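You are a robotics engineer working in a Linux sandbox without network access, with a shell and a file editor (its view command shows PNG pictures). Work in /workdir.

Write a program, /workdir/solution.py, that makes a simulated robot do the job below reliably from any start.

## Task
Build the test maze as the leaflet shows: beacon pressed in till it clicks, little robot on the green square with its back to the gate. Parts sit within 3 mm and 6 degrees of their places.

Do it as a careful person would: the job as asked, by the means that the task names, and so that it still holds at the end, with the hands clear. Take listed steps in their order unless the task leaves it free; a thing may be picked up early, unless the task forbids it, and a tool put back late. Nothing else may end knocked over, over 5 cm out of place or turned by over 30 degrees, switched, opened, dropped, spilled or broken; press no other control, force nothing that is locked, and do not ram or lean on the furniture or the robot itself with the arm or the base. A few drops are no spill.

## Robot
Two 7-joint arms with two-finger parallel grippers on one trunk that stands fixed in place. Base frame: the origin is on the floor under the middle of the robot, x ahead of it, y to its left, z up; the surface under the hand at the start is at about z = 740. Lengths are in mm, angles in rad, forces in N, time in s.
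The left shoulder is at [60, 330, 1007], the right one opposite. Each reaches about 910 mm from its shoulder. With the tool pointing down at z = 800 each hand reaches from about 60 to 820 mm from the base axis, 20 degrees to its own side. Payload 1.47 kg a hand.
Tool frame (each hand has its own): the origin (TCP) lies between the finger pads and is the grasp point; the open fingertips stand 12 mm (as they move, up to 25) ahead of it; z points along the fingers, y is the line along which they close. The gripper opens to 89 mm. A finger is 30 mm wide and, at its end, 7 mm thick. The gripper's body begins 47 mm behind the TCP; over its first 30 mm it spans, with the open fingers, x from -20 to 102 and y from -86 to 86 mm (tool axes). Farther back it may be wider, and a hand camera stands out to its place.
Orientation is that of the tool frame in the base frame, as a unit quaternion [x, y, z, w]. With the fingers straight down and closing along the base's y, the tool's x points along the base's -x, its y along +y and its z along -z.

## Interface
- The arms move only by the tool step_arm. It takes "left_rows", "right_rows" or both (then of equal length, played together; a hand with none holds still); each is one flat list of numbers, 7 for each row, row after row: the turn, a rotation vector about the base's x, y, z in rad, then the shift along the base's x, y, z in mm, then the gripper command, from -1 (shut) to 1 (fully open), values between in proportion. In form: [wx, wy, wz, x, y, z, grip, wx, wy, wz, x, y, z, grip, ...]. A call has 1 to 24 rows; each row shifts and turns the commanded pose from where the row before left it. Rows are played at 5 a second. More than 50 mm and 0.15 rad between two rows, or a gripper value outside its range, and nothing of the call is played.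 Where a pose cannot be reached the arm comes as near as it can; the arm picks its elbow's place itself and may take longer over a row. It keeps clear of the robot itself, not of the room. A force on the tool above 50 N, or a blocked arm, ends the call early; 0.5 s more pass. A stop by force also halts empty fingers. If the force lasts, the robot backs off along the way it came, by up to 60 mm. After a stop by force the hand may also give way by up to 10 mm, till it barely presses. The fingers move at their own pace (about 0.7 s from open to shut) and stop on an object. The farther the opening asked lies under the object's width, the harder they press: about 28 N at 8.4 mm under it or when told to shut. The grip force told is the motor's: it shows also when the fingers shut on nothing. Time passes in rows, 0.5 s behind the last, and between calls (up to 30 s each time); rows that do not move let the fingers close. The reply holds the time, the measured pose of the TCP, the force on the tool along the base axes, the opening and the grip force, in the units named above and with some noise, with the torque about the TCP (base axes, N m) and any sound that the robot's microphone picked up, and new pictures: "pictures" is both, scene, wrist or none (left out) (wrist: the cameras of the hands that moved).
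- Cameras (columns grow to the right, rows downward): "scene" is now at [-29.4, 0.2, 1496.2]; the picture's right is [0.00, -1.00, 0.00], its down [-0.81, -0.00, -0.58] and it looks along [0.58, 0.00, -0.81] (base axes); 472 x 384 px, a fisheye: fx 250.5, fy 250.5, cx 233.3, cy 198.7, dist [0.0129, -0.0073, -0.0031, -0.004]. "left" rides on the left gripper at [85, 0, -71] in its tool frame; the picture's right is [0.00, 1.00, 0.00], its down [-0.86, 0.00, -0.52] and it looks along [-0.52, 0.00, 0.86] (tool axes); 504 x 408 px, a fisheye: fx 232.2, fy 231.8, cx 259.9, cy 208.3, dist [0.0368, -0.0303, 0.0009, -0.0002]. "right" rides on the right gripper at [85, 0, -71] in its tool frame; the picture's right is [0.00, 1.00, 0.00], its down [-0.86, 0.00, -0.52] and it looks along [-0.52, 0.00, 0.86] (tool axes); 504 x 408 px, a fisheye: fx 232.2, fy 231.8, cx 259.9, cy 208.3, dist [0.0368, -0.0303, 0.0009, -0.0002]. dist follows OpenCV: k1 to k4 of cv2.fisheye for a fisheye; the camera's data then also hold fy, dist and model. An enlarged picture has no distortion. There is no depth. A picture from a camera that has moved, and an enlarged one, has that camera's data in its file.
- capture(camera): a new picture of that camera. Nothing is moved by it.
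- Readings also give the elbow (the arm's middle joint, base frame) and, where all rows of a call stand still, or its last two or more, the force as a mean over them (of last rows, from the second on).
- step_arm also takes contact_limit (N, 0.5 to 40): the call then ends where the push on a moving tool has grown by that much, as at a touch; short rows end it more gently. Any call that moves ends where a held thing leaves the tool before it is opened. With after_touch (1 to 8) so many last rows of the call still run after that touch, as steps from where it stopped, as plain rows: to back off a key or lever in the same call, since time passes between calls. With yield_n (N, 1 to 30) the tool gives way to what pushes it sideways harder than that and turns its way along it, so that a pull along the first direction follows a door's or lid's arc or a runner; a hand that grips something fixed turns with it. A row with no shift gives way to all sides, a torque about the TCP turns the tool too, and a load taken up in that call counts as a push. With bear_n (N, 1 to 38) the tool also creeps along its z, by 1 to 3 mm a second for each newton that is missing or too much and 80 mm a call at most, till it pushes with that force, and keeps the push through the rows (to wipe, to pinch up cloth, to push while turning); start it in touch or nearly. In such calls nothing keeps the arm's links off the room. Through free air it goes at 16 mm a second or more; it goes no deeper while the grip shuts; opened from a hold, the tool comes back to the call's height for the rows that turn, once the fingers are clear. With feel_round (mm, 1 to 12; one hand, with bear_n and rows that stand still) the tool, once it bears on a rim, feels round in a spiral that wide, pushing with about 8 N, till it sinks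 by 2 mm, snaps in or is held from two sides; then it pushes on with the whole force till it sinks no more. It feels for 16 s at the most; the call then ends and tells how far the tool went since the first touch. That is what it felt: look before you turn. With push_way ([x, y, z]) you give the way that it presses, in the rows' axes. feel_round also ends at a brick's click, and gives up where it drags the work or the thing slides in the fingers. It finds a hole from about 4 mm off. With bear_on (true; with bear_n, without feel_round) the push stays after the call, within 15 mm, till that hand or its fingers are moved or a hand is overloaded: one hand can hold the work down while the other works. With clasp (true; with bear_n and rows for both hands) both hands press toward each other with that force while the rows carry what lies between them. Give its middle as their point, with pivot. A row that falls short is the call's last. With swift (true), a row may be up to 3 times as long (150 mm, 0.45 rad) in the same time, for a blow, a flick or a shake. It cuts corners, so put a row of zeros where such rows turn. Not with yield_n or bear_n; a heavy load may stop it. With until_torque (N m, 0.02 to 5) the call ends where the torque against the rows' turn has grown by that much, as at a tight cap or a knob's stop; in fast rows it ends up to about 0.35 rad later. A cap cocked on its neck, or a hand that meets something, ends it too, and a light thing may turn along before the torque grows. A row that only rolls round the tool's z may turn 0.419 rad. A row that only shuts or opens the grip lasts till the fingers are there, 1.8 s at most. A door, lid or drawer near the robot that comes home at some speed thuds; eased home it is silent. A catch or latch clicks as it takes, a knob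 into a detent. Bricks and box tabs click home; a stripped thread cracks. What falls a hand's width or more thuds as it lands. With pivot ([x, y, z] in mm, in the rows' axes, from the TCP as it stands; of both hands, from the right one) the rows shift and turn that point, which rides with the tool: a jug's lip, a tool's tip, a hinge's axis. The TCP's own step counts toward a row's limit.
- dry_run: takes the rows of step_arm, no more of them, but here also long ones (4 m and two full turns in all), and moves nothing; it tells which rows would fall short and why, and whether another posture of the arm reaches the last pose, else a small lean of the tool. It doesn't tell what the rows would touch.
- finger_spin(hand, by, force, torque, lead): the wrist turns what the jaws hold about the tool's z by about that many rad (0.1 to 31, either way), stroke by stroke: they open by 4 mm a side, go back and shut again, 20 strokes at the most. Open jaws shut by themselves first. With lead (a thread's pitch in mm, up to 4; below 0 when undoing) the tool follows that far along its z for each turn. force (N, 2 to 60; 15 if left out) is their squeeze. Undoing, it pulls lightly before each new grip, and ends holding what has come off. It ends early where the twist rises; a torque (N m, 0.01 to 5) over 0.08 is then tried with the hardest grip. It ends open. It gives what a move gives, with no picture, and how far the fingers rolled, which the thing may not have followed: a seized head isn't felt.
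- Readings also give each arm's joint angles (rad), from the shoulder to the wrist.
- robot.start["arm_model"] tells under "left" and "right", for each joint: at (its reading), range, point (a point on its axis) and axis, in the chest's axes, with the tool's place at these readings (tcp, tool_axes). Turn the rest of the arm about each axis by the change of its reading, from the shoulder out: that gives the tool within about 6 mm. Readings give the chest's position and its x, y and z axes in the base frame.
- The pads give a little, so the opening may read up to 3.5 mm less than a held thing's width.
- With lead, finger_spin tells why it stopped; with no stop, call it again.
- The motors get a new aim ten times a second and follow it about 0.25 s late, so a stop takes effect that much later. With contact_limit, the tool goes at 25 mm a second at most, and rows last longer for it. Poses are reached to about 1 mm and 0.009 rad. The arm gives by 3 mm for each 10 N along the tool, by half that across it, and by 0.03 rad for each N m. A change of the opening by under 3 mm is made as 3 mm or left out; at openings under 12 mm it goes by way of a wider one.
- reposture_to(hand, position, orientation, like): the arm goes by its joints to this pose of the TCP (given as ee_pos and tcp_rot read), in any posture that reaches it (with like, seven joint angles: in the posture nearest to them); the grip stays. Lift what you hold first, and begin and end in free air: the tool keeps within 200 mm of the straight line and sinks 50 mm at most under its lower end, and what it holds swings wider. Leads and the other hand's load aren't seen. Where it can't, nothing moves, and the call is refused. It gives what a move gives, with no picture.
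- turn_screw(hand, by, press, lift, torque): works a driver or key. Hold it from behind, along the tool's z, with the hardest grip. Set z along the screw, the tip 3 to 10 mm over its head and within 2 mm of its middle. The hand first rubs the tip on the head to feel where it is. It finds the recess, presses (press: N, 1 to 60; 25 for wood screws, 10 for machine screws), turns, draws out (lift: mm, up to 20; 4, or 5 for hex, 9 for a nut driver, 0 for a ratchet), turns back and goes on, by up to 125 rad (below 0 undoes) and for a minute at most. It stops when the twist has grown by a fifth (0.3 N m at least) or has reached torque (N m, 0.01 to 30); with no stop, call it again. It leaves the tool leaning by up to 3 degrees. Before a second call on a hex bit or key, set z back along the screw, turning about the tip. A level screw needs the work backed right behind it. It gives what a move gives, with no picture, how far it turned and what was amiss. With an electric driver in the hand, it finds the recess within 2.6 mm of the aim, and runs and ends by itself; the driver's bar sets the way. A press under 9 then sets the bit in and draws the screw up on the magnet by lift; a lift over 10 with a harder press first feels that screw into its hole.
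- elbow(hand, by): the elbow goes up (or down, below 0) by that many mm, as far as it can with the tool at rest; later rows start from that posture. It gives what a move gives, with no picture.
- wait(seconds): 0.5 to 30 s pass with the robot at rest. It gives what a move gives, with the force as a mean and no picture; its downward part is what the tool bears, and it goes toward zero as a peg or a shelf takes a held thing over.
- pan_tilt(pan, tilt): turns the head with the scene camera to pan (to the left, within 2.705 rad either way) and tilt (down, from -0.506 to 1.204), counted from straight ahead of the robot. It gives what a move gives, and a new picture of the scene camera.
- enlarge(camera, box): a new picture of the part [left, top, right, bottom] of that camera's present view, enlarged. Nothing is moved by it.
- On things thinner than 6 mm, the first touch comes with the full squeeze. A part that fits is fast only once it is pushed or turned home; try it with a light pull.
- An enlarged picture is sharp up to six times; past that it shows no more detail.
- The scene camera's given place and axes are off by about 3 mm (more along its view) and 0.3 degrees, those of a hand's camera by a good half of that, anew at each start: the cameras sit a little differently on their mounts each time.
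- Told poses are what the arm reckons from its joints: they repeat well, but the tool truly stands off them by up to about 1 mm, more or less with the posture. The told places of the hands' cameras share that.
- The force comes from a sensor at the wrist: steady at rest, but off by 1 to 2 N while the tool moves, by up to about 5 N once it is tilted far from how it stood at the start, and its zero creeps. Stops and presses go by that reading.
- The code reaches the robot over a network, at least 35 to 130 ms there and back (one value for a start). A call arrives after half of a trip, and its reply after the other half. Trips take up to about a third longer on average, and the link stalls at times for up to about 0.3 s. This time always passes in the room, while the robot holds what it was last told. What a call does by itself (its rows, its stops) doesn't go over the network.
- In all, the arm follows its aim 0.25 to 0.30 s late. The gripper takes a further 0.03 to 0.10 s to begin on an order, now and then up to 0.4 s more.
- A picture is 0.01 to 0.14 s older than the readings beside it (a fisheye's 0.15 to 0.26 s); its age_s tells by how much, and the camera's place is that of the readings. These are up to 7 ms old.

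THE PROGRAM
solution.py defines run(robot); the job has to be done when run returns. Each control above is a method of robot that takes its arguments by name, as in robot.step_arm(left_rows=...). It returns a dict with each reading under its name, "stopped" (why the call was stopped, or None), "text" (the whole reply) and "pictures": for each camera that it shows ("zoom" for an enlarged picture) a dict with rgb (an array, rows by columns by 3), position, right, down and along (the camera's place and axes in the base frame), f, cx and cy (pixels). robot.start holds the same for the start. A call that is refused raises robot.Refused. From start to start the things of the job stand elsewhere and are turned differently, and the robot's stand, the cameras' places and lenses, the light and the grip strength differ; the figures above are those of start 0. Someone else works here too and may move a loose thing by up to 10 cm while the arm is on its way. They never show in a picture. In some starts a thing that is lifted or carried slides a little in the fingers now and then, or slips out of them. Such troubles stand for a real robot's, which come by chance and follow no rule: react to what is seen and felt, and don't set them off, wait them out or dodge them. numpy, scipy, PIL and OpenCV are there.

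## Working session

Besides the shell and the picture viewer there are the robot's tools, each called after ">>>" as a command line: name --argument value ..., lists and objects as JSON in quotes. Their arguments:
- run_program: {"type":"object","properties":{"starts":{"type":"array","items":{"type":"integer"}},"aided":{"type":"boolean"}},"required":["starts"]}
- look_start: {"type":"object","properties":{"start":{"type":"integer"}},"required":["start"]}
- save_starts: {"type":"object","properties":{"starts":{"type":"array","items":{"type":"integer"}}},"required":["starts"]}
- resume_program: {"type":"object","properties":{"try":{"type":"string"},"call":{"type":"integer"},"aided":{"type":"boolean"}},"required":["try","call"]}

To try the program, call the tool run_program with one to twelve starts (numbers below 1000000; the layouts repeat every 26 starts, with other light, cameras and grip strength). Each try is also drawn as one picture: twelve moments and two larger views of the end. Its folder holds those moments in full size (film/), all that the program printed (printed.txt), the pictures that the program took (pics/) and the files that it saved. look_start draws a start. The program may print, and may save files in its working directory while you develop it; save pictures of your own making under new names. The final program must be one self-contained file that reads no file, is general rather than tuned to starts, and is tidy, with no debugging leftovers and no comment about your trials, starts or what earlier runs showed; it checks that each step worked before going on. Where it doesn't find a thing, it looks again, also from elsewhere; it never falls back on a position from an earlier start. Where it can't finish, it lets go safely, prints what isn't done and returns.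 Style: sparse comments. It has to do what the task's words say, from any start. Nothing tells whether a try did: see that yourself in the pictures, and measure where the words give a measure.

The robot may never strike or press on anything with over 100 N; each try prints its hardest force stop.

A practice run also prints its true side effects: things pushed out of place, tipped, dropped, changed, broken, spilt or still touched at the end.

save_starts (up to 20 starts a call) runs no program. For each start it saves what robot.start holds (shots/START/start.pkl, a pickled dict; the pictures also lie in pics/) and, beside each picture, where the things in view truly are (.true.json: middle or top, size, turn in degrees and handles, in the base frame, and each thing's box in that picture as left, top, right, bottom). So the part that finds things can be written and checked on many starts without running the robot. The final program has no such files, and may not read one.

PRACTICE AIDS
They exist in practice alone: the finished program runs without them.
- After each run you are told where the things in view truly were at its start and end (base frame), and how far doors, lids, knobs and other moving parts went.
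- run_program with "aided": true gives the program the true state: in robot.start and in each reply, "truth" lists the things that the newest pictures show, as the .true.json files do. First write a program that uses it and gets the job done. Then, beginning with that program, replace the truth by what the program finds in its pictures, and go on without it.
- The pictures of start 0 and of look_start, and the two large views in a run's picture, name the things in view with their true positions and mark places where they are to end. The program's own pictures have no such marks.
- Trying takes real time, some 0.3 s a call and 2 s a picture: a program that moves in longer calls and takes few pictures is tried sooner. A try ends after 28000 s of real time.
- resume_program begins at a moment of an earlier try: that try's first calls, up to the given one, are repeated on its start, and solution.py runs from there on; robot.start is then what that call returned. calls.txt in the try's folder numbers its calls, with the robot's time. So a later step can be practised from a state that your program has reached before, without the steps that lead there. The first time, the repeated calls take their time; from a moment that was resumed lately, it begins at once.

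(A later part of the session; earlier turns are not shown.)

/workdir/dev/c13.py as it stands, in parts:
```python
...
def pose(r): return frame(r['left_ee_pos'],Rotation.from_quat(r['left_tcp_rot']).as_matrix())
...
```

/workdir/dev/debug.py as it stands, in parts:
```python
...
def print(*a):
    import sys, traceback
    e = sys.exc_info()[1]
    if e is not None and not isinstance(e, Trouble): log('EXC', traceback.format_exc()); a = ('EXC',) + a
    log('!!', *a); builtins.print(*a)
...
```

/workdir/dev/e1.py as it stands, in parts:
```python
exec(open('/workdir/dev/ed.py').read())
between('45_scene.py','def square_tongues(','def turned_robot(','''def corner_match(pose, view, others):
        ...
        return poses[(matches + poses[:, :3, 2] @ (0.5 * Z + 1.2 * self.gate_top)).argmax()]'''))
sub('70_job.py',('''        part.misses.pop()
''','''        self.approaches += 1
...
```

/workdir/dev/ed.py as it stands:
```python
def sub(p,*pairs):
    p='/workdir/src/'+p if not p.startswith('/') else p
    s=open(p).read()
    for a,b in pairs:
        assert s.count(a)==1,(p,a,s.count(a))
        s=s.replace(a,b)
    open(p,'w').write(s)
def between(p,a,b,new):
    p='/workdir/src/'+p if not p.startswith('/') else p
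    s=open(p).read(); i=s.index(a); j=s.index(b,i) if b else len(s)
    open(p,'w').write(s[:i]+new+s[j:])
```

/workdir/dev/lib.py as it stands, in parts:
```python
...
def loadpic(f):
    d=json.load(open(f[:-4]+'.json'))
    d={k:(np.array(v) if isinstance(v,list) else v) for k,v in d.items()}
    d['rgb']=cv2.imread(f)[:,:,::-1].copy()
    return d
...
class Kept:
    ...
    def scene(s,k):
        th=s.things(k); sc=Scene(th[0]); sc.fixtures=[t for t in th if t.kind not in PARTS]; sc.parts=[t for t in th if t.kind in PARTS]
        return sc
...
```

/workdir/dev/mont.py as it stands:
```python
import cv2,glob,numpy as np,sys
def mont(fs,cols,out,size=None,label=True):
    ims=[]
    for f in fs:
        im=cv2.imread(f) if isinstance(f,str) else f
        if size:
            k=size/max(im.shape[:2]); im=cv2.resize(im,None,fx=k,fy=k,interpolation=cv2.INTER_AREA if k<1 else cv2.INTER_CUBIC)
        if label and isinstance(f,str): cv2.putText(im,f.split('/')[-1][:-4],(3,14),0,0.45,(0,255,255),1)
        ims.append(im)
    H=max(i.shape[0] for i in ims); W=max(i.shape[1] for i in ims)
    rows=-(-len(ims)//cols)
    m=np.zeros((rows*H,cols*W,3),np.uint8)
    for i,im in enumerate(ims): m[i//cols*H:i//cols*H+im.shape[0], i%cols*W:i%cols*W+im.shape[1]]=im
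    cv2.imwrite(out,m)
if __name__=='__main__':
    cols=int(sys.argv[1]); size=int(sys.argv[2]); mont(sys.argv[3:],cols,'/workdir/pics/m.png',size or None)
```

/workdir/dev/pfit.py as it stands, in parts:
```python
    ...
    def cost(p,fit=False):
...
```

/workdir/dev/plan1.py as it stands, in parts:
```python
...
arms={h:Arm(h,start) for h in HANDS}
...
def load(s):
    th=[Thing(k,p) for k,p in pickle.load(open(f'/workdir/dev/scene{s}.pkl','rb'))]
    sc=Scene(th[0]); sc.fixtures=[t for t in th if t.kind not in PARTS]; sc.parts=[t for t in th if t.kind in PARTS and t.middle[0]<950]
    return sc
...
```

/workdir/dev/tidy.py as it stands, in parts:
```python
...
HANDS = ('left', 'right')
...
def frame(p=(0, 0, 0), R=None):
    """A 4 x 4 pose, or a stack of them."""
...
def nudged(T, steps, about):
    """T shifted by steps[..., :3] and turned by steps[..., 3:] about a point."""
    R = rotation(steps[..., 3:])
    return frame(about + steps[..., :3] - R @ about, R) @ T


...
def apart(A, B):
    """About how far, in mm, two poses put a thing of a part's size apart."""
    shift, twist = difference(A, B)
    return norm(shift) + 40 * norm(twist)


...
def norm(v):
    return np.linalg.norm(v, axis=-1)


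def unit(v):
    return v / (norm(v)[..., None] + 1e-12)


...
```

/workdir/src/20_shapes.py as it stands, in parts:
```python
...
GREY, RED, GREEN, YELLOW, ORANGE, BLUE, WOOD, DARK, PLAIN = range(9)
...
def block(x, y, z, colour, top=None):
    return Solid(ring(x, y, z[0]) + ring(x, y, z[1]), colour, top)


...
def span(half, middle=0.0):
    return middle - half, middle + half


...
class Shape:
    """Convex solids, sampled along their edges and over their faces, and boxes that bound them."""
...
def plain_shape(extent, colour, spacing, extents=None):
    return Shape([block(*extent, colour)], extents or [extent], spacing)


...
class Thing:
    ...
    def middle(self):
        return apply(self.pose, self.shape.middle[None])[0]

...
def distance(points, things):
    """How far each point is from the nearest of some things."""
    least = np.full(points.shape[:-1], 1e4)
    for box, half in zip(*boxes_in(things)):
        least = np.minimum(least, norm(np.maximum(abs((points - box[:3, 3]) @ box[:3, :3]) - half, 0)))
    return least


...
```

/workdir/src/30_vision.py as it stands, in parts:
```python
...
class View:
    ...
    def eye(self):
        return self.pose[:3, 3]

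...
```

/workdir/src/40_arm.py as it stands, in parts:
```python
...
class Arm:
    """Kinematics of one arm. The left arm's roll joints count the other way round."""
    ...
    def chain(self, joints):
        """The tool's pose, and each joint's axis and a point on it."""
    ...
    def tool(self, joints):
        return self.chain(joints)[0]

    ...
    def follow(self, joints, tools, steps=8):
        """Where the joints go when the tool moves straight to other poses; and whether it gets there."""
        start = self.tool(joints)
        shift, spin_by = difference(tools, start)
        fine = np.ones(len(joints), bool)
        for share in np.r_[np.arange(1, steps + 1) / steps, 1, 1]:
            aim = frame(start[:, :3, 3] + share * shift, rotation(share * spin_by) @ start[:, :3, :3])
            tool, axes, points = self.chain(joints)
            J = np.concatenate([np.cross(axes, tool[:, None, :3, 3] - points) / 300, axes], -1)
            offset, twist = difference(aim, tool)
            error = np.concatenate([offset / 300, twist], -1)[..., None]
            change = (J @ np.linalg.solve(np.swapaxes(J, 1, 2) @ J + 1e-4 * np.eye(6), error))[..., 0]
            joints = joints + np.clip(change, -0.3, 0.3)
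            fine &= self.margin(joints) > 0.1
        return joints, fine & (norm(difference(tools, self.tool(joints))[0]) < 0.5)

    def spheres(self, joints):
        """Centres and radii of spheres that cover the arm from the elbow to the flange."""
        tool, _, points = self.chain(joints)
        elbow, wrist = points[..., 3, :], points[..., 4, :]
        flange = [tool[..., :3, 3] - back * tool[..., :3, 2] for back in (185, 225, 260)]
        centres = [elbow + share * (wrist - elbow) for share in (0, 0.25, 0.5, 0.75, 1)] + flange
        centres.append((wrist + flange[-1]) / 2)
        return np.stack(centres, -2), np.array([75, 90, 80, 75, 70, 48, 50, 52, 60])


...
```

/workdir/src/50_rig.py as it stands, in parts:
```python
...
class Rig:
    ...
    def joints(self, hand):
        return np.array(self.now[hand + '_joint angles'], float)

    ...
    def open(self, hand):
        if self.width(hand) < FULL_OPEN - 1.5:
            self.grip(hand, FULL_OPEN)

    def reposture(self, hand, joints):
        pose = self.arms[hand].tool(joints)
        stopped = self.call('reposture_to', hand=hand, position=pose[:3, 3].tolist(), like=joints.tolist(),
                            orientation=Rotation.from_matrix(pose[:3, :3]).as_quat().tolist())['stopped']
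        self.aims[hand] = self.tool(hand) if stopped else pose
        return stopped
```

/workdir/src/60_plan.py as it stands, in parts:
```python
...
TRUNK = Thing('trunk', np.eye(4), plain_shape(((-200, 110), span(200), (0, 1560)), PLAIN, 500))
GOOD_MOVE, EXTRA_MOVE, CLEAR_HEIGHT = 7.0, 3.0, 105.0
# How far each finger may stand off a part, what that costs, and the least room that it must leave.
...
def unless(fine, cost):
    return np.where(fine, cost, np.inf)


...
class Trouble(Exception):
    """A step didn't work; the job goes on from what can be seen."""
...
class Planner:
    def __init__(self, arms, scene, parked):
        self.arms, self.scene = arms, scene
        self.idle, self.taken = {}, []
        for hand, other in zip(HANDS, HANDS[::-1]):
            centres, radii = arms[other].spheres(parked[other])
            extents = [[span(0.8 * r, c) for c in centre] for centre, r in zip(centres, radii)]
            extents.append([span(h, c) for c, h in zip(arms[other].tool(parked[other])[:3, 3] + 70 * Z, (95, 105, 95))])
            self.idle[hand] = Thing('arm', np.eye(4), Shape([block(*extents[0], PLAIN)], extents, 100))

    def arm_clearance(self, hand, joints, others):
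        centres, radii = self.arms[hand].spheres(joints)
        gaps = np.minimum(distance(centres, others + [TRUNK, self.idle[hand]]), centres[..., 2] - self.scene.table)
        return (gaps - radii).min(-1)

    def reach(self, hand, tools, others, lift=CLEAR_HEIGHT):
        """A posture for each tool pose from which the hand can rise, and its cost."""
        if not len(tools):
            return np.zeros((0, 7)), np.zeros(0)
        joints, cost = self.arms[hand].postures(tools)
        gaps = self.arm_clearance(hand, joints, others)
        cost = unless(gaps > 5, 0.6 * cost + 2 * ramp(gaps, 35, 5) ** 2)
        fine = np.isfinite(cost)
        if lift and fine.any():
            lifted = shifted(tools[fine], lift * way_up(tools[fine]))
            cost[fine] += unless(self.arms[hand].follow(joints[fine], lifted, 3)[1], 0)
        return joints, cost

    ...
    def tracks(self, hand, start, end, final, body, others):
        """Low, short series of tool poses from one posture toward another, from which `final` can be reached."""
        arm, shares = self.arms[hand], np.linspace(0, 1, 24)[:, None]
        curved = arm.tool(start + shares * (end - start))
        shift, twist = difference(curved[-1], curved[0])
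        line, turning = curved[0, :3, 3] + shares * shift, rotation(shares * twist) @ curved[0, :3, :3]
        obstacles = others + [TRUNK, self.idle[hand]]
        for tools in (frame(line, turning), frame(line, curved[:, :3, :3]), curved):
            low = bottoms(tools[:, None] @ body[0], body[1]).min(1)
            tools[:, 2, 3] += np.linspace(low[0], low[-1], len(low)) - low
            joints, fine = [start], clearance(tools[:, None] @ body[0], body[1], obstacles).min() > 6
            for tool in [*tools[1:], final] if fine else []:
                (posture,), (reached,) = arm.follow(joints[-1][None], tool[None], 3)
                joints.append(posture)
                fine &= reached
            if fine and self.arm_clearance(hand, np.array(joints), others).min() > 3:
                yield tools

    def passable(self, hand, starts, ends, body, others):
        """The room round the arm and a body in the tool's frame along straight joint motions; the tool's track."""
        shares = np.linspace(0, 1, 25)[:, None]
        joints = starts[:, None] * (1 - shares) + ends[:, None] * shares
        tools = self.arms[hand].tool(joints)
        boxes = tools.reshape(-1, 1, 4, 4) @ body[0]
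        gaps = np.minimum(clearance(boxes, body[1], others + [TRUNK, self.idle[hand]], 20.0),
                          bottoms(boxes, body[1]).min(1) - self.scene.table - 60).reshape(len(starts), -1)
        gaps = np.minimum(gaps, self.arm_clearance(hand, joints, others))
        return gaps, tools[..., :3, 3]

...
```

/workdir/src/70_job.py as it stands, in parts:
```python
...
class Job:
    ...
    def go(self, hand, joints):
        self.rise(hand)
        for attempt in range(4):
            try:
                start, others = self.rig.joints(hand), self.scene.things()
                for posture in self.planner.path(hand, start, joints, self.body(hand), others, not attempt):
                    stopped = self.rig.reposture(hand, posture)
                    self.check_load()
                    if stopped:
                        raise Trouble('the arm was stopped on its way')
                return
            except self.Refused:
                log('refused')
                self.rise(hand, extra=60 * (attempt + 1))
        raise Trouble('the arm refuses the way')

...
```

View /workdir/pics/m.png

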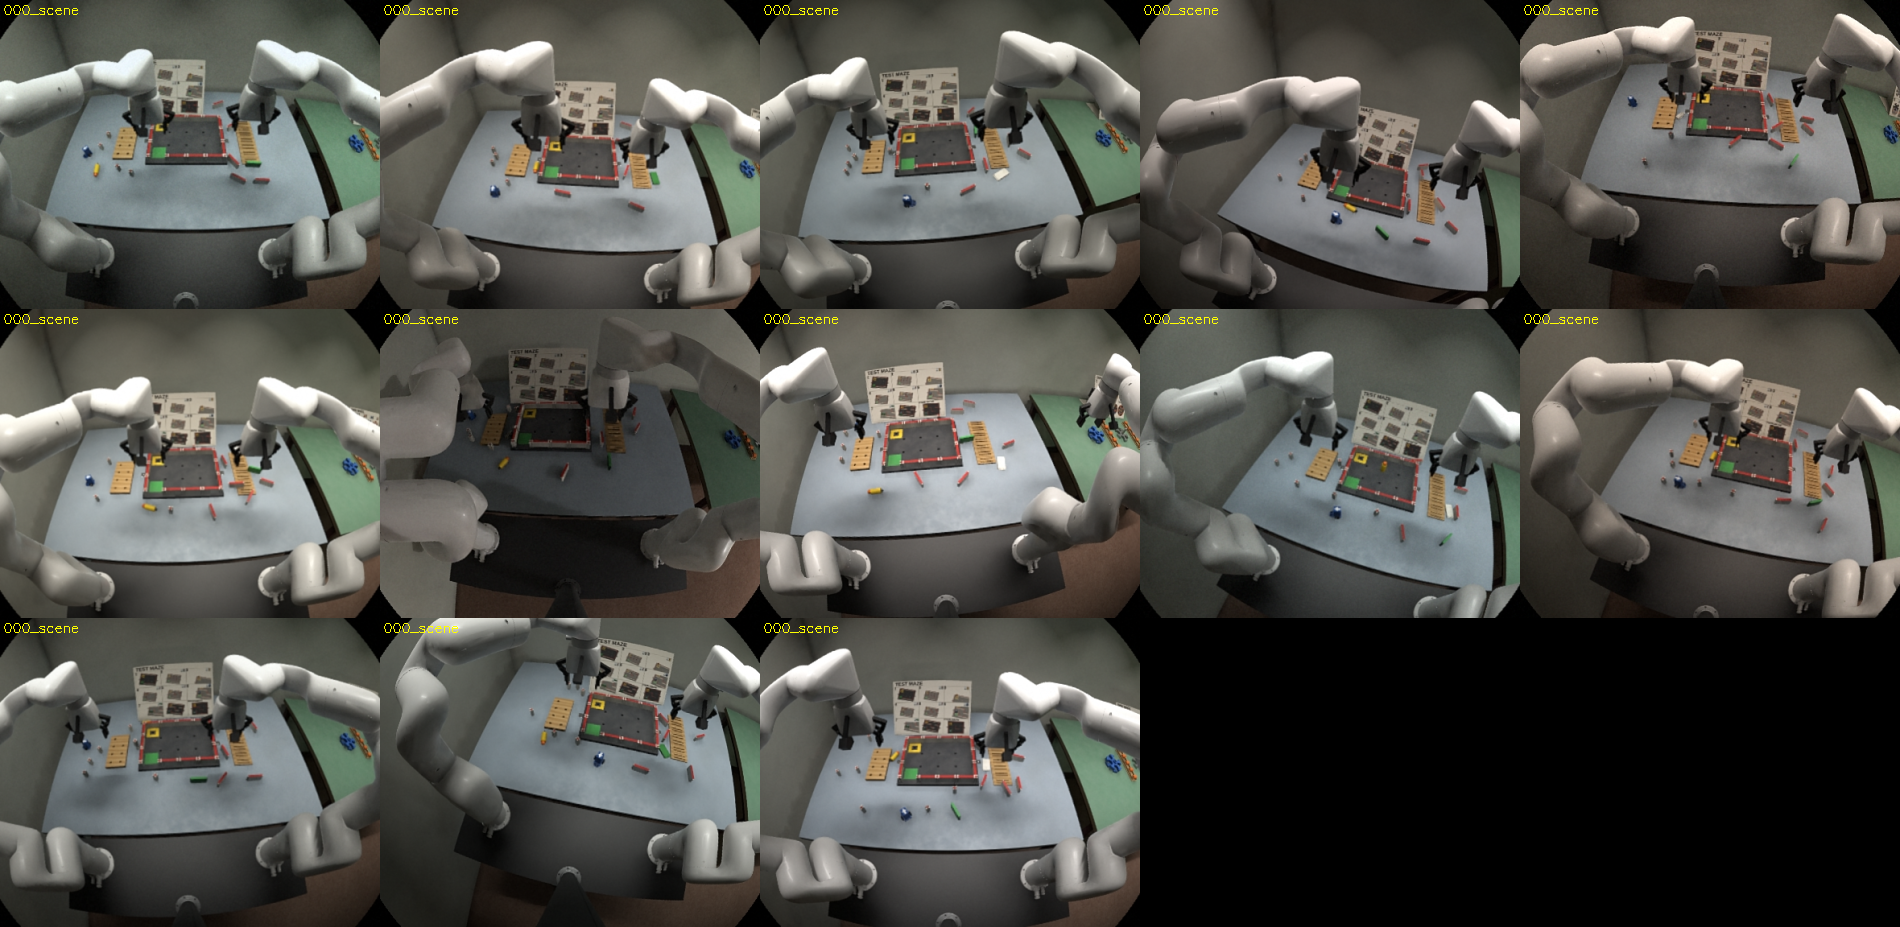

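```bash
cd /workdir && cat > dev/probe_room.py <<'EOF'


def run(robot):
    job = Job(robot)
    for hand in HANDS:
        job.rig.reposture(hand, job.parked[hand])
    for pan, tilt in ((0, 0.1), (1.0, 0.2), (1.7, 1.1), (2.5, 0.6), (-1.1, 0.3), (-2.2, 0.5)):
        robot.pan_tilt(pan=pan, tilt=tilt)
EOF
cat dev/mk.sh; sh dev/mk.sh dev/probe_room.py; grep -B6 -A6 refuses runs/039_start165/debug.txt | cut -c1-170
```

```text
#!/bin/sh
cd /workdir && cat src/*.py dev/debug.py $1 dev/wrap.py > solution.py && python3 -m pyflakes solution.py 2>/dev/null | head; python3 -c "import ast;ast.parse(open('/workdir/solution.py').read())"
  grip 9.9 [-0.6  0.6 -0.3]
  by joints
refused
refused
refused
refused
!! The arm refuses the way.
  by joints
   [k120 inspect c414]
  fits [(0.4, 0.88), (3.6, 0.8), (5.1, 0.78), (1.2, 0.83), (5.6, 0.67), (6.5, 0.77)]
  load [ 0.07 -0.23  0.13] [ 0.07 -0.1  -0.05] 0.88
   [k121 load c415]
  descend False [-0.44  0.22  0.1 ]
```

>>> run_program --starts '[141,136]' --aided true

```text
start 141: the program ran to its end; ended at 19 s after 8 calls; force stops 0; side effects: none; picture: runs/040_start141/film.png
truly, at the start (base frame, mm): maze post middle [569.0, 329.0, 763.0], turned 28.0 degrees; maze post middle [802.0, 150.0, 763.0], turned -149.0 degrees; maze post middle [462.0, 189.0, 763.0], turned 153.0 degrees; maze post middle [443.0, 81.0, 763.0], turned 128.0 degrees; maze post middle [795.0, 197.0, 763.0], turned 173.0 degrees; maze post middle [759.0, 115.0, 763.0], turned 65.0 degrees; maze wall middle [589.0, -325.0, 758.0], turned -23.0 degrees; maze wall middle [691.0, -315.0, 758.0], turned -139.0 degrees; maze wall middle [375.0, -202.0, 758.0], turned -99.0 degrees; maze wall middle [412.0, -451.0, 758.0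], turned 6.0 degrees; maze wall middle [642.0, -531.0, 758.0], turned 120.0 degrees; maze wall middle [876.0, -440.0, 758.0], turned -118.0 degrees; green gate middle [506.0, -319.0, 745.0], turned 32.0 degrees; little robot middle [375.0, -21.0, 766.0], turned 71.0 degrees; beacon middle [439.0, 233.0, 752.0], turned -171.0 degrees; wall holder middle [615.0, -400.0, 747.0], turned -90.0 degrees
truly, at the end (base frame, mm): maze post middle [569.0, 329.0, 763.0], turned 28.0 degrees; maze post middle [802.0, 150.0, 763.0], turned -149.0 degrees; maze post middle [462.0, 189.0, 763.0], turned 153.0 degrees; maze post middle [443.0, 81.0, 763.0], turned 128.0 degrees; maze post middle [795.0, 197.0, 763.0], turned 173.0 degrees; maze post middle [759.0, 115.0, 763.0], turned 65.0 degrees; maze wall middle [589.0, -325.0, 758.0], turned -23.0 degrees; maze wall middle [691.0, -315.0, 758.0], turned -139.0 degrees; maze wall middle [375.0, -202.0, 758.0], turned -99.0 degrees; maze wall middle [412.0, -451.0, 758.0], turned 6.0 degrees; maze wall middle [642.0, -531.0, 758.0], turned 120.0 degrees; maze wall middle [876.0, -440.0, 758.0], turned -118.0 degrees; green gate middle [506.0, -319.0, 745.0], turned 32.0 degrees; little robot middle [375.0, -21.0, 766.0], turned 71.0 degrees; beacon middle [439.0, 233.0, 752.0], turned -171.0 degrees
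real 18 cpu 0 calls 9 clock 19

start 136: the program ran to its end; ended at 20 s after 8 calls; force stops 0; side effects: none; picture: runs/040_start136/film.png
truly, at the start (base frame, mm): maze post middle [477.0, 379.0, 763.0], turned -88.0 degrees; maze post middle [561.0, 311.0, 748.0], turned -16.0 degrees; maze post middle [729.0, 344.0, 763.0], turned -134.0 degrees; maze post middle [569.0, 530.0, 763.0], turned 99.0 degrees; maze post middle [717.0, 298.0, 763.0], turned 80.0 degrees; maze post middle [527.0, 502.0, 763.0], turned 78.0 degrees; maze wall middle [537.0, -134.0, 758.0], turned 1.0 degrees; maze wall middle [724.0, -320.0, 758.0], turned -17.0 degrees; maze wall middle [611.0, -316.0, 758.0], turned -32.0 degrees; maze wall middle [358.0, 29.0, 758.0], turned -20.0 degrees; maze wall middle [853.0, -232.0, 758.0], turned 85.0 degrees; maze wall middle [797.0, -265.0, 758.0], turned -114.0 degrees; green gate middle [416.0, -160.0, 758.0], turned 0.0 degrees; little robot middle [700.0, 568.0, 766.0], turned -45.0 degrees; beacon middle [397.0, 303.0, 752.0], turned -28.0 degrees; wall holder middle [615.0, -200.0, 747.0], turned -90.0 degrees
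truly, at the end (base frame, mm): maze post middle [477.0, 379.0, 763.0], turned -88.0 degrees; maze post middle [561.0, 311.0, 748.0], turned -16.0 degrees; maze post middle [569.0, 530.0, 763.0], turned 99.0 degrees; maze post middle [527.0, 502.0, 763.0], turned 78.0 degrees; maze wall middle [537.0, -134.0, 758.0], turned 1.0 degrees; maze wall middle [724.0, -320.0, 758.0], turned -17.0 degrees; maze wall middle [611.0, -316.0, 758.0], turned -32.0 degrees; maze wall middle [358.0, 29.0, 758.0], turned -20.0 degrees; maze wall middle [853.0, -232.0, 758.0], turned 85.0 degrees; maze wall middle [797.0, -265.0, 758.0], turned -114.0 degrees; green gate middle [416.0, -160.0, 758.0], turned 0.0 degrees; little robot middle [700.0, 568.0, 766.0], turned -45.0 degrees; beacon middle [397.0, 303.0, 752.0], turned -28.0 degrees
real 21 cpu 0 calls 9 clock 20
```

```bash
cd /workdir && ls runs/040_start141/pics/*.png; python3 dev/mont.py 4 472 $(ls runs/040_start141/pics/00[1-9]_scene.png) $(ls runs/040_start136/pics/00[1-9]_scene.png)
```

```text
runs/040_start141/pics/000_left.png
runs/040_start141/pics/000_right.png
runs/040_start141/pics/000_scene.png
runs/040_start141/pics/004_scene.png
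runs/040_start141/pics/005_scene.png
runs/040_start141/pics/006_scene.png
runs/040_start141/pics/007_scene.png
runs/040_start141/pics/008_scene.png
runs/040_start141/pics/009_scene.png
```

View /workdir/pics/m.png

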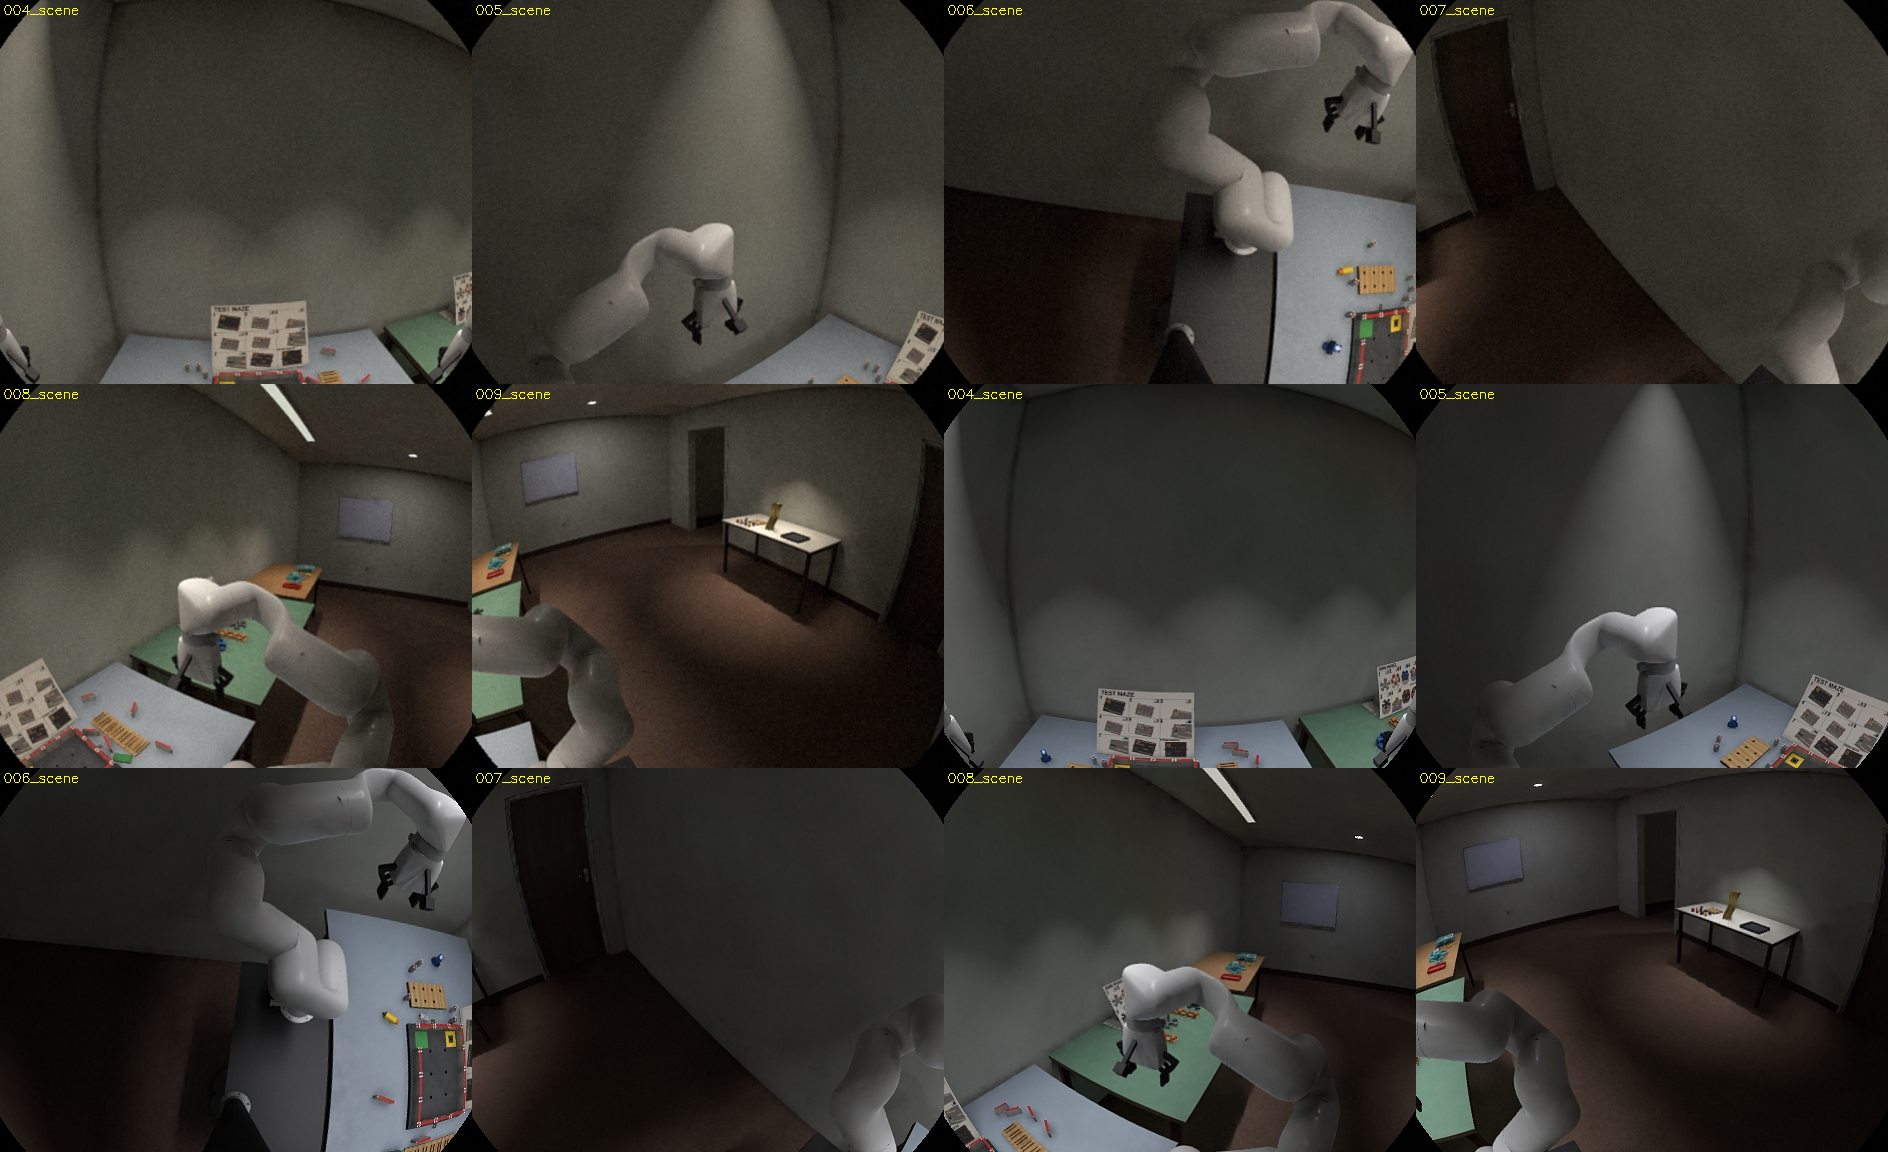

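```bash
cd /workdir && cat > dev/y8.py <<'EOF'
exec(open('/workdir/dev/lib.py').read())
def ray(f,uv):
    p=loadpic(f); K=np.array([[p['f'],0,p['cx']],[0,p['fy'],p['cy']],[0,0,1.]])
    xy=cv2.fisheye.undistortPoints(np.array([[uv]],float),K,p['dist'].astype(float))[0,0]
    return p['position'],xy[0]*p['right']+xy[1]*p['down']+p['along']
def darkest(f,v,lo,hi):
    im=cv2.GaussianBlur(cv2.imread(f).astype(np.float32).mean(2),(0,0),1.5); return lo+im[v-3:v+4,lo:hi].mean(0).argmin()
L=[]
for run,by,spec in (('141',-100,(('004',150,85,115),('005',150,350,380))),('136',100,(('004',130,55,80),('005',150,320,345)))):
    for n,v,lo,hi in spec:
        f=f'runs/040_start{run}/pics/{n}_scene.png'; u=darkest(f,v,lo,hi); o,d=ray(f,(u,v)); print(run,n,u,o,d[1]/d[0]); L.append((o[:2]-(0,by),unit(d[:2])))
A=np.array([(d[1],-d[0]) for o,d in L]); b=np.array([d[1]*o[0]-d[0]*o[1] for o,d in L]); print('corner',np.linalg.lstsq(A,b,rcond=None)[0])
for run,by,pts in (('141',-100,((2,186),(120,207),(230,220))),('136',100,((2,171),(120,183),(230,193)))):
    for uv in pts:
        o,d=ray(f'runs/040_start{run}/pics/006_scene.png',uv); print(run,[(o+d*(z-o[2])/d[2]-(0,by,0)).round() for z in (0,100)])
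for run,by,pts in (('141',-100,((127,335),(372,329))),('136',100,((97,330),(340,336)))):
    for uv in pts:
        o,d=ray(f'runs/040_start{run}/pics/004_scene.png',uv); print('table',run,(o+d*(740-o[2])/d[2]-(0,by,0)).round())
# how far out the left elbow went, and how well follow() predicts it
errs=[]
for d in sorted(glob.glob('runs/03[789]_*')):
    log=pickle.load(open(d+'/log.pkl','rb')); arm=Arm('left',log[0][2]); items=pickle.load(open(d+'/kept.pkl','rb')); B=items[0]['world'][0][1]
    rs=[(n,kw,r) for n,kw,r in log if isinstance(r,dict) and 'left_joint angles' in r]
    q=np.array([r['left_joint angles'] for n,kw,r in rs]); c,rad=arm.spheres(q)
    out=(c[...,1]+rad-B[1,3]); e=0
    for i in range(1,len(rs)):
        if rs[i][0]=='step_arm' and 'left_rows' in rs[i][1] and not rs[i][2]['stopped']:
            rows=np.array(rs[i][1]['left_rows']).reshape(-1,7); j=q[i-1]; T=arm.tool(j)
            if norm(rows[:,3:6]).sum()<60: continue
            for row in rows:
                T=nudged(T,np.roll(row[:6],3),T[:3,3]); j=arm.follow(j[None],T[None],2)[0][0]
            errs.append(c[i,0,1]-arm.spheres(j)[0][0,1])
    print(d[5:],B[:2,3].round(),'out',out.max(0).round(),'x',(c[...,0]+rad).max().round())
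print(np.percentile(errs,[0,1,5,25,50,75,95,99,100]))
EOF
OMP_NUM_THREADS=1 python3 dev/y8.py
```

```text
141 004 97 [  -9.9    0.1 1570.8] 0.6022560114588489
141 005 367 [ -51.7   78.5 1561.7] 0.5111311208745213
136 004 65 [ -10.    -0.1 1571. ] 0.7922537954000677
136 005 332 [ -51.7   78.4 1561.5] 0.6996916993187406
corner [1043.12  737.78]
141 [array([-2491.,   752.,     0.]), array([-2331.,   713.,   100.])]
141 [array([-987.,  742.,    0.]), array([-928.,  703.,  100.])]
141 [array([-210.,  756.,   -0.]), array([-203.,  716.,  100.])]
136 [array([-2634.,   724.,     0.]), array([-2464.,   673.,   100.])]
136 [array([-1053.,   733.,     0.]), array([-990.,  681.,  100.])]
136 [array([-234.,  751.,    0.]), array([-226.,  698.,  100.])]
table 141 [1027.  664.  740.]
table 141 [1029. -668.  740.]
table 136 [1030.  651.  740.]
table 136 [1023. -665.  740.]
037_start104 [617.   1.] out [638. 646. 628. 655. 689. 682. 705. 725. 706.] x 772.0
037_start105 [616.   0.] out [445. 471. 483. 506. 529. 529. 531. 533. 530.] x 776.0
037_start106 [616.  -1.] out [480. 504. 540. 581. 622. 637. 642. 647. 634.] x 811.0
037_start108 [616. -51.] out [590. 624. 634. 653. 683. 624. 626. 631. 656.] x 800.0
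037_start109 [617.   0.] out [557. 547. 512. 505. 529. 529. 531. 533. 530.] x 779.0
037_start110 [616. 100.] out [481. 544. 582. 625. 669. 605. 645. 681. 674.] x 774.0
037_start113 [616. -50.] out [618. 663. 683. 708. 736. 699. 735. 766. 750.] x 764.0
037_start114 [616.   0.] out [532. 492. 483. 505. 528. 528. 530. 533. 529.] x 773.0
037_start116 [616.  49.] out [575. 577. 554. 536. 543. 557. 559. 561. 551.] x 791.0
038_start130 [616.  -1.] out [468. 486. 499. 517. 537. 542. 544. 546. 540.] x 768.0
038_start131 [616.   1.] out [440. 472. 482. 504. 527. 527. 529. 531. 528.] x 776.0
038_start132 [616.  -1.] out [597. 627. 632. 648. 665. 597. 619. 638. 650.] x 810.0
038_start133 [667.  50.] out [406. 437. 461. 520. 578. 612. 614. 616. 596.] x 784.0
038_start134 [616. -50.] out [497. 527. 533. 555. 578. 578. 580. 582. 579.] x 785.0
038_start135 [616.   0.] out [550. 542. 510. 506. 529. 529. 531. 533. 530.] x 780.0
038_start136 [617.  99.] out [386. 429. 447. 511. 576. 615. 617. 619. 597.] x 770.0
038_start137 [616.  51.] out [548. 549. 524. 524. 546. 550. 553. 556. 550.] x 785.0
038_start138 [616.   0.] out [470. 496. 511. 532. 554. 562. 564. 566. 559.] x 726.0
038_start139 [616. -49.] out [619. 657. 670. 687. 706. 682. 716. 745. 725.] x 765.0
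038_start140 [616.  -0.] out [505. 491. 502. 518. 535. 535. 537. 539. 536.] x 791.0
038_start141 [ 616. -100.] out [521. 563. 582. 605. 629. 629. 631. 633. 630.] x 796.0
039_start141 [ 616. -100.] out [709. 707. 680. 659. 638. 629. 631. 634. 633.] x 797.0
039_start142 [617.  50.] out [527. 489. 484. 526. 571. 577. 589. 600. 584.] x 802.0
039_start157 [616.   0.] out [482. 473. 482. 506. 529. 529. 531. 533. 530.] x 774.0
039_start163 [617.  50.] out [533. 538. 517. 525. 547. 550. 553. 556. 551.] x 786.0
039_start165 [616. -52.] out [617. 657. 672. 692. 714. 689. 723. 752. 732.] x 768.0
039_start167 [ 616. -100.] out [667. 649. 605. 605. 629. 629. 631. 633. 630.] x 789.0
[-7.5  -4.1  -1.84 -0.22  0.07  0.39  1.23  2.93  5.72]
```

```bash
cd /workdir && cat > dev/y8.py <<'EOF'
exec(open('/workdir/dev/lib.py').read())
for d in ['runs/037_start113','runs/039_start165','runs/039_start141','runs/037_start104']:
    log=pickle.load(open(d+'/log.pkl','rb')); arm=Arm('left',log[0][2]); items=pickle.load(open(d+'/kept.pkl','rb')); B=items[0]['world'][0][1]
    rs=[(i,n,kw,r) for i,(n,kw,r) in enumerate(log) if isinstance(r,dict) and 'left_joint angles' in r]
    q=np.array([r['left_joint angles'] for i,n,kw,r in rs]); c,rad=arm.spheres(q); T,ax,pt=arm.chain(q)
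    k=(c[...,1]+rad).max(1).argmax(); print(d,rs[k][:2],q[k],'tcp',T[k,:3,3].round(),'toolz',T[k,:3,2],'toolx',T[k,:3,0]); print('  centres y',(c[k,:,1]-B[1,3]).round(),'x',c[k,:,0].round(),'z',c[k,:,2].round()); print('  axis4',ax[k,3],'axis6',ax[k,5])
    for i,(n,kw,r) in enumerate(log):
        if isinstance(r,str): 
            cc,_=Arm(kw['hand'],log[0][2]).spheres(np.array(kw['like'])); print('  refused',i,kw['hand'],np.round(kw['position']),(cc[:,1]+rad-B[1,3]).max().round(),r[:150])
EOF
OMP_NUM_THREADS=1 python3 dev/y8.py; python3 - <<'EOF'
import cv2,numpy as np
a=[cv2.imread(f'/workdir/runs/040_start141/pics/00{i}_scene.png') for i in (6,7)]
cv2.imwrite('/workdir/pics/m.png',cv2.resize((np.clip(np.hstack(a)/255*2.2,0,1)**.7*255).astype(np.uint8),None,fx=1.7,fy=1.7))
EOF
```

```text
runs/037_start113 (228, 'reposture_to') [-0.78  0.61  0.24  1.75  0.84  1.37 -2.35] tcp [572. 444. 864.] toolz [ 0.18 -0.85 -0.5 ] toolx [ 0.11 -0.49  0.87]
  centres y [520. 556. 593. 629. 666. 651. 685. 714. 690.] x [218. 283. 349. 414. 480. 538. 531. 525. 502.] z [1217. 1172. 1126. 1080. 1034.  957.  977.  995. 1015.]
  axis4 [-0.55  0.82 -0.13] axis6 [-0.76  0.2  -0.62]
runs/039_start165 (230, 'step_arm') [-0.85  0.5   0.3   1.95  0.98  1.19 -2.33] tcp [569. 443. 865.] toolz [ 0.35 -0.79 -0.5 ] toolx [ 0.21 -0.46  0.86]
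  centres y [510. 544. 577. 610. 644. 641. 673. 700. 672.] x [193. 256. 318. 381. 444. 505. 491. 479. 461.] z [1240. 1189. 1138. 1086. 1035.  958.  978.  995. 1015.]
  axis4 [-0.55  0.82 -0.14] axis6 [-0.78  0.05 -0.62]
  refused 401 right [ 708. -216.  938.] -87.0 it found no way there; nothing moved
  refused 403 right [ 670. -225. 1013.] -139.0 it found no way there; nothing moved
  refused 405 right [ 732. -323. 1094.] -164.0 it found no way there; nothing moved
  refused 407 right [ 741. -339. 1154.] -165.0 it found no way there; nothing moved
runs/039_start141 (514, 'step_arm') [-1.46  0.76  1.29  2.22  0.39  1.07  1.2 ] tcp [474. 251. 902.] toolz [-0.12 -0.89 -0.44] toolx [-0.07  0.45 -0.89]
  centres y [634. 617. 599. 581. 563. 515. 551. 582. 573.] x [134. 209. 284. 359. 435. 496. 500. 504. 470.] z [1210. 1169. 1127. 1086. 1044.  984. 1002. 1017. 1031.]
  axis4 [-0.19  0.73 -0.66] axis6 [-0.43  0.45 -0.79]
runs/037_start104 (258, 'reposture_to') [ 0.94 -0.48 -1.35  1.73  1.77  1.16 -1.42] tcp [ 553.  540. 1442.] toolz [ 0.65 -0.51  0.56] toolx [-0.09  0.68  0.73]
  centres y [462. 501. 540. 580. 619. 634. 655. 673. 646.] x [ 27. 104. 181. 258. 336. 432. 406. 383. 359.] z [1271. 1285. 1299. 1313. 1326. 1339. 1317. 1297. 1312.]
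  axis4 [-0.34  0.82 -0.46] axis6 [ 0.2  -0.6  -0.78]
```

View /workdir/pics/m.png

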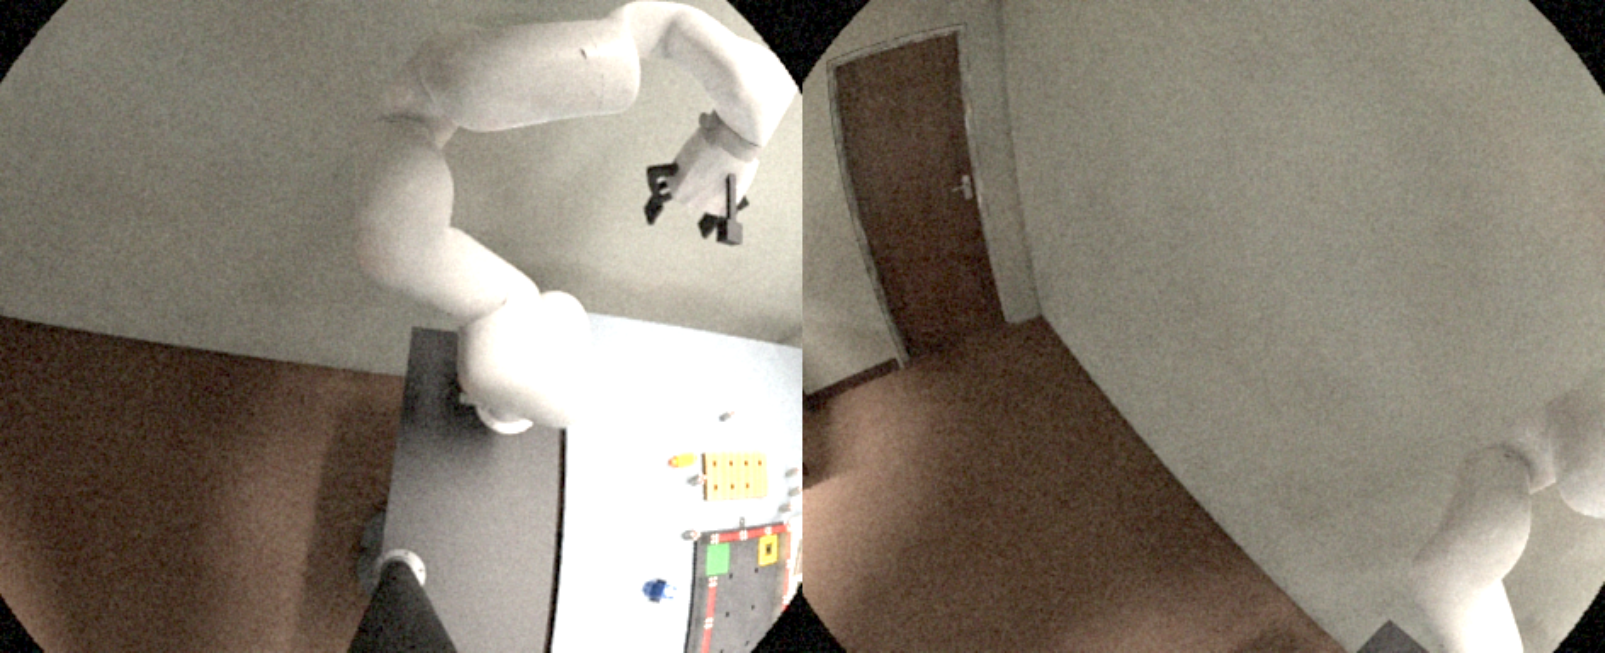

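```bash
cd /workdir && export OMP_NUM_THREADS=1 && cat > dev/e2.py <<'EOF'
exec(open('/workdir/dev/ed.py').read())
sub('40_arm.py',('''        tool, _, points = self.chain(joints)
''','''        tool, axes, points = self.chain(joints)
'''),('''        centres.append((wrist + flange[-1]) / 2)
        return np.stack(centres, -2), np.array([75, 90, 80, 75, 70, 48, 50, 52, 60])''','''        centres += [(wrist + flange[-1]) / 2, elbow + 65 * axes[..., 3, :]]
        return np.stack(centres, -2), np.array([75, 90, 80, 75, 70, 48, 50, 52, 60, 70])'''))
sub('60_plan.py',('''GOOD_MOVE, EXTRA_MOVE''','''# The table stands in a corner: the room's walls, with a margin, from the board's middle.
CORNER = [(span(1500), (720, 1000), span(1500)), ((400, 700), span(1500), span(1500))]
GOOD_MOVE, EXTRA_MOVE'''),
('''        self.idle, self.taken = {}, []
''','''        self.bounds, self.taken = {}, []
        room = Thing('room', frame(scene.board.pose[:3, 3]), plain_shape(CORNER[0], PLAIN, 1000, CORNER))
'''),
('''            self.idle[hand] = Thing('arm', np.eye(4), Shape([block(*extents[0], PLAIN)], extents, 100))
''','''            self.bounds[hand] = [TRUNK, room, Thing('arm', np.eye(4), plain_shape(extents[0], PLAIN, 100, extents))]
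'''),
('''np.minimum(distance(centres, others + [TRUNK, self.idle[hand]]), centres''','''np.minimum(distance(centres, others + self.bounds[hand]), centres'''),
('''            cost[fine] += unless(self.arms[hand].follow(joints[fine], lifted, 3)[1], 0)
''','''            raised, reached = self.arms[hand].follow(joints[fine], lifted, 3)
            cost[fine] += unless(reached & (self.arm_clearance(hand, raised, []) > 5), 0)
'''),
('''obstacles = others + [TRUNK, self.idle[hand]]''','''obstacles = others + self.bounds[hand]'''),
('''others + [TRUNK, self.idle[hand]], 20.0)''','''others + self.bounds[hand], 20.0)'''))
sub('70_job.py',('''                if stopped:
                    raise Trouble('the arm was stopped on its way')
                if apart(track[-1], rig.tool(hand)) < 5:
''','''                self.doubt |= bool(stopped)
                if apart(track[-1], rig.tool(hand)) < 5:
'''))
EOF
python3 dev/e2.py; grep -n 'idle' src/*.py dev/*.py | grep -v tidy | head; cat dev/plan2.py; python3 - <<'EOF'
import pickle
log=pickle.load(open('/workdir/runs/039_start141/log.pkl','rb'))
print([ (i,r['heard']) for i,(n,kw,r) in enumerate(log) if isinstance(r,dict) and r.get('heard')])
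for n,kw,r in log[::-1]:
    b=[t for t in (r.get('truth') or []) if t['name']=='beacon'] if isinstance(r,dict) else []
    if b: print(b); break
EOF
grep -n -A28 'MOVE beacon' runs/039_start141/debug.txt | tail -32 | cut -c1-150
```

```text
dev/e2.py:10:('''        self.idle, self.taken = {}, []
dev/e2.py:14:('''            self.idle[hand] = Thing('arm', np.eye(4), Shape([block(*extents[0], PLAIN)], extents, 100))
dev/e2.py:17:('''np.minimum(distance(centres, others + [TRUNK, self.idle[hand]]), centres''','''np.minimum(distance(centres, others + self.bounds[hand]), centres'''),
dev/e2.py:22:('''obstacles = others + [TRUNK, self.idle[hand]]''','''obstacles = others + self.bounds[hand]'''),
dev/e2.py:23:('''others + [TRUNK, self.idle[hand]], 20.0)''','''others + self.bounds[hand], 20.0)'''))
exec(open('/workdir/dev/plan1.py').read().split("if __name__")[0])
class R: 
    start=start; Refused=Exception
def simulate(sc,verbose=True):
    job=Job(R); job.scene=sc; job.planner=Planner(arms,sc,parked); n=0
    while any(map(job.open_places,job.steps)) and n<40:
        step=next(filter(job.open_places,job.steps)); t=time.time(); n+=1
        try: p,mv=job.choose(step)
        except Trouble as e:
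            print('  TROUBLE',e,[(str(p),round(lean(p.pose))) for p in sc.loose(step[0])],'t %.1f'%(time.time()-t))
            ps=sc.loose(step[0]); p=ps[0] if ps else Thing(step[0],np.eye(4))
            if not ps: sc.parts.append(p)
            p.goal=job.open_places(step)[0]; p.pose=sc.board.pose@p.goal; continue
        pose=p.pose; d=[]
        for m in mv:
            d.append('%s w%d s%d %d>%d c%.1f'%(m.hand[0],m.width,m.swing,tilt_of(m.tool_at(pose)),tilt_of(m.target@m.grasp),m.cost)); pose=m.target
        if len(mv)>1 or mv[0].cost>4 or time.time()-t>5 or mv[0].goal is None: print('  %-26s lean %3d t %4.1f'%(p,lean(p.pose),time.time()-t),' | '.join(d),flush=True)
        p.pose=mv[0].target; p.goal=mv[0].goal
    print('  moves',n)
if __name__=='__main__':
    for s in map(int,sys.argv[1:]):
        print('layout',s); simulate(load(s))
[(237, 'snap'), (240, 'pop')]
[{'name': 'beacon', 'centre': [700.0, 26.0, 782.0], 'size': [24.0, 24.0, 72.0], 'yaw': 172.0, 'tilt': 0, 'foot_top_z': [746.0, 818.0]}]
170:MOVE beacon at [440, 233, 751] 90 [('right', 24, 0, 2.7)] 301.6
171-   [k057 inspect c210]
172-  seen [ 1.21  0.47 -0.38] [0.8  0.14 0.12] 0.77
173:MOVE beacon at [441, 233, 750] 90 [('right', 24, 0, 6.9)] 307.6
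174-   [k059 inspect c214]
175-  seen [-0.42 -0.63  0.06] [-0.   -0.   -0.11] 0.73
176-  descend False [-0.23  0.19  0.35]
177-   [k061 inspect c217]
178-  seen [ 0.8  -0.08  0.48] [ 0.39  0.08 -0.02] 0.68
179-  descend False [ 0.38  0.46 -0.39]
180-  grip 24.1 [-0.2 -0.5  0.2]
181-  by joints
182-  fits [(0.7, 0.64), (2.0, 0.71), (2.2, 0.7), (1.9, 0.7), (2.0, 0.71), (12.0, 0.34)]
183-  load [ 1.38 -0.17 -1.12] [ 0.02 -0.27  0.22] 0.71
184-   [k062 load c227]
185-  board [ 1.15 -0.06  0.41] [-0.19 -0.05 -0.03] 0.92 0.92
186-   [k063 aim c227]
187- aim [  0.14  -0.08 -52.64] [-0.41 -0.32 -0.07]
188-  descend False [-0.16  0.16  0.13]
189-  fits [(0.2, 0.79), (0.6, 0.69), (0.8, 0.69), (0.9, 0.7), (0.7, 0.69), (0.5, 0.71)]
190-  load [ 0.04  0.02 -0.11] [-0.01 -0.17 -0.01] 0.79
191-   [k064 load c231]
192-  board [-0.08 -0.22 -0.22] [0.02 0.02 0.12] 0.79 0.80
193-   [k065 aim c231]
194- aim [-0.33 -0.08 -0.35] [ 0.03 -0.15  0.12]
195- seat 9 [0.08 0.82 7.61] [-0.7 -0.1 -0.2]
196-      >> the right tool went since the first touch: [-0.8, 1.6, -1.4]
197-  fits [(1.5, 0.67), (3.4, 0.73), (3.2, 0.71), (3.5, 0.73), (3.3, 0.72), (2.7, 0.71)]
198-  load [ 1.67  0.62 -1.9 ] [-0.19 -0.71 -0.8 ] 0.73
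199-   [k066 load c235]
200- felt [-0.65  0.54  2.43]
201-  bear [ 0.2  0.3 -0.2] [-0.1 -0.2  2.2] [ 0.   0.  -2.5]
```

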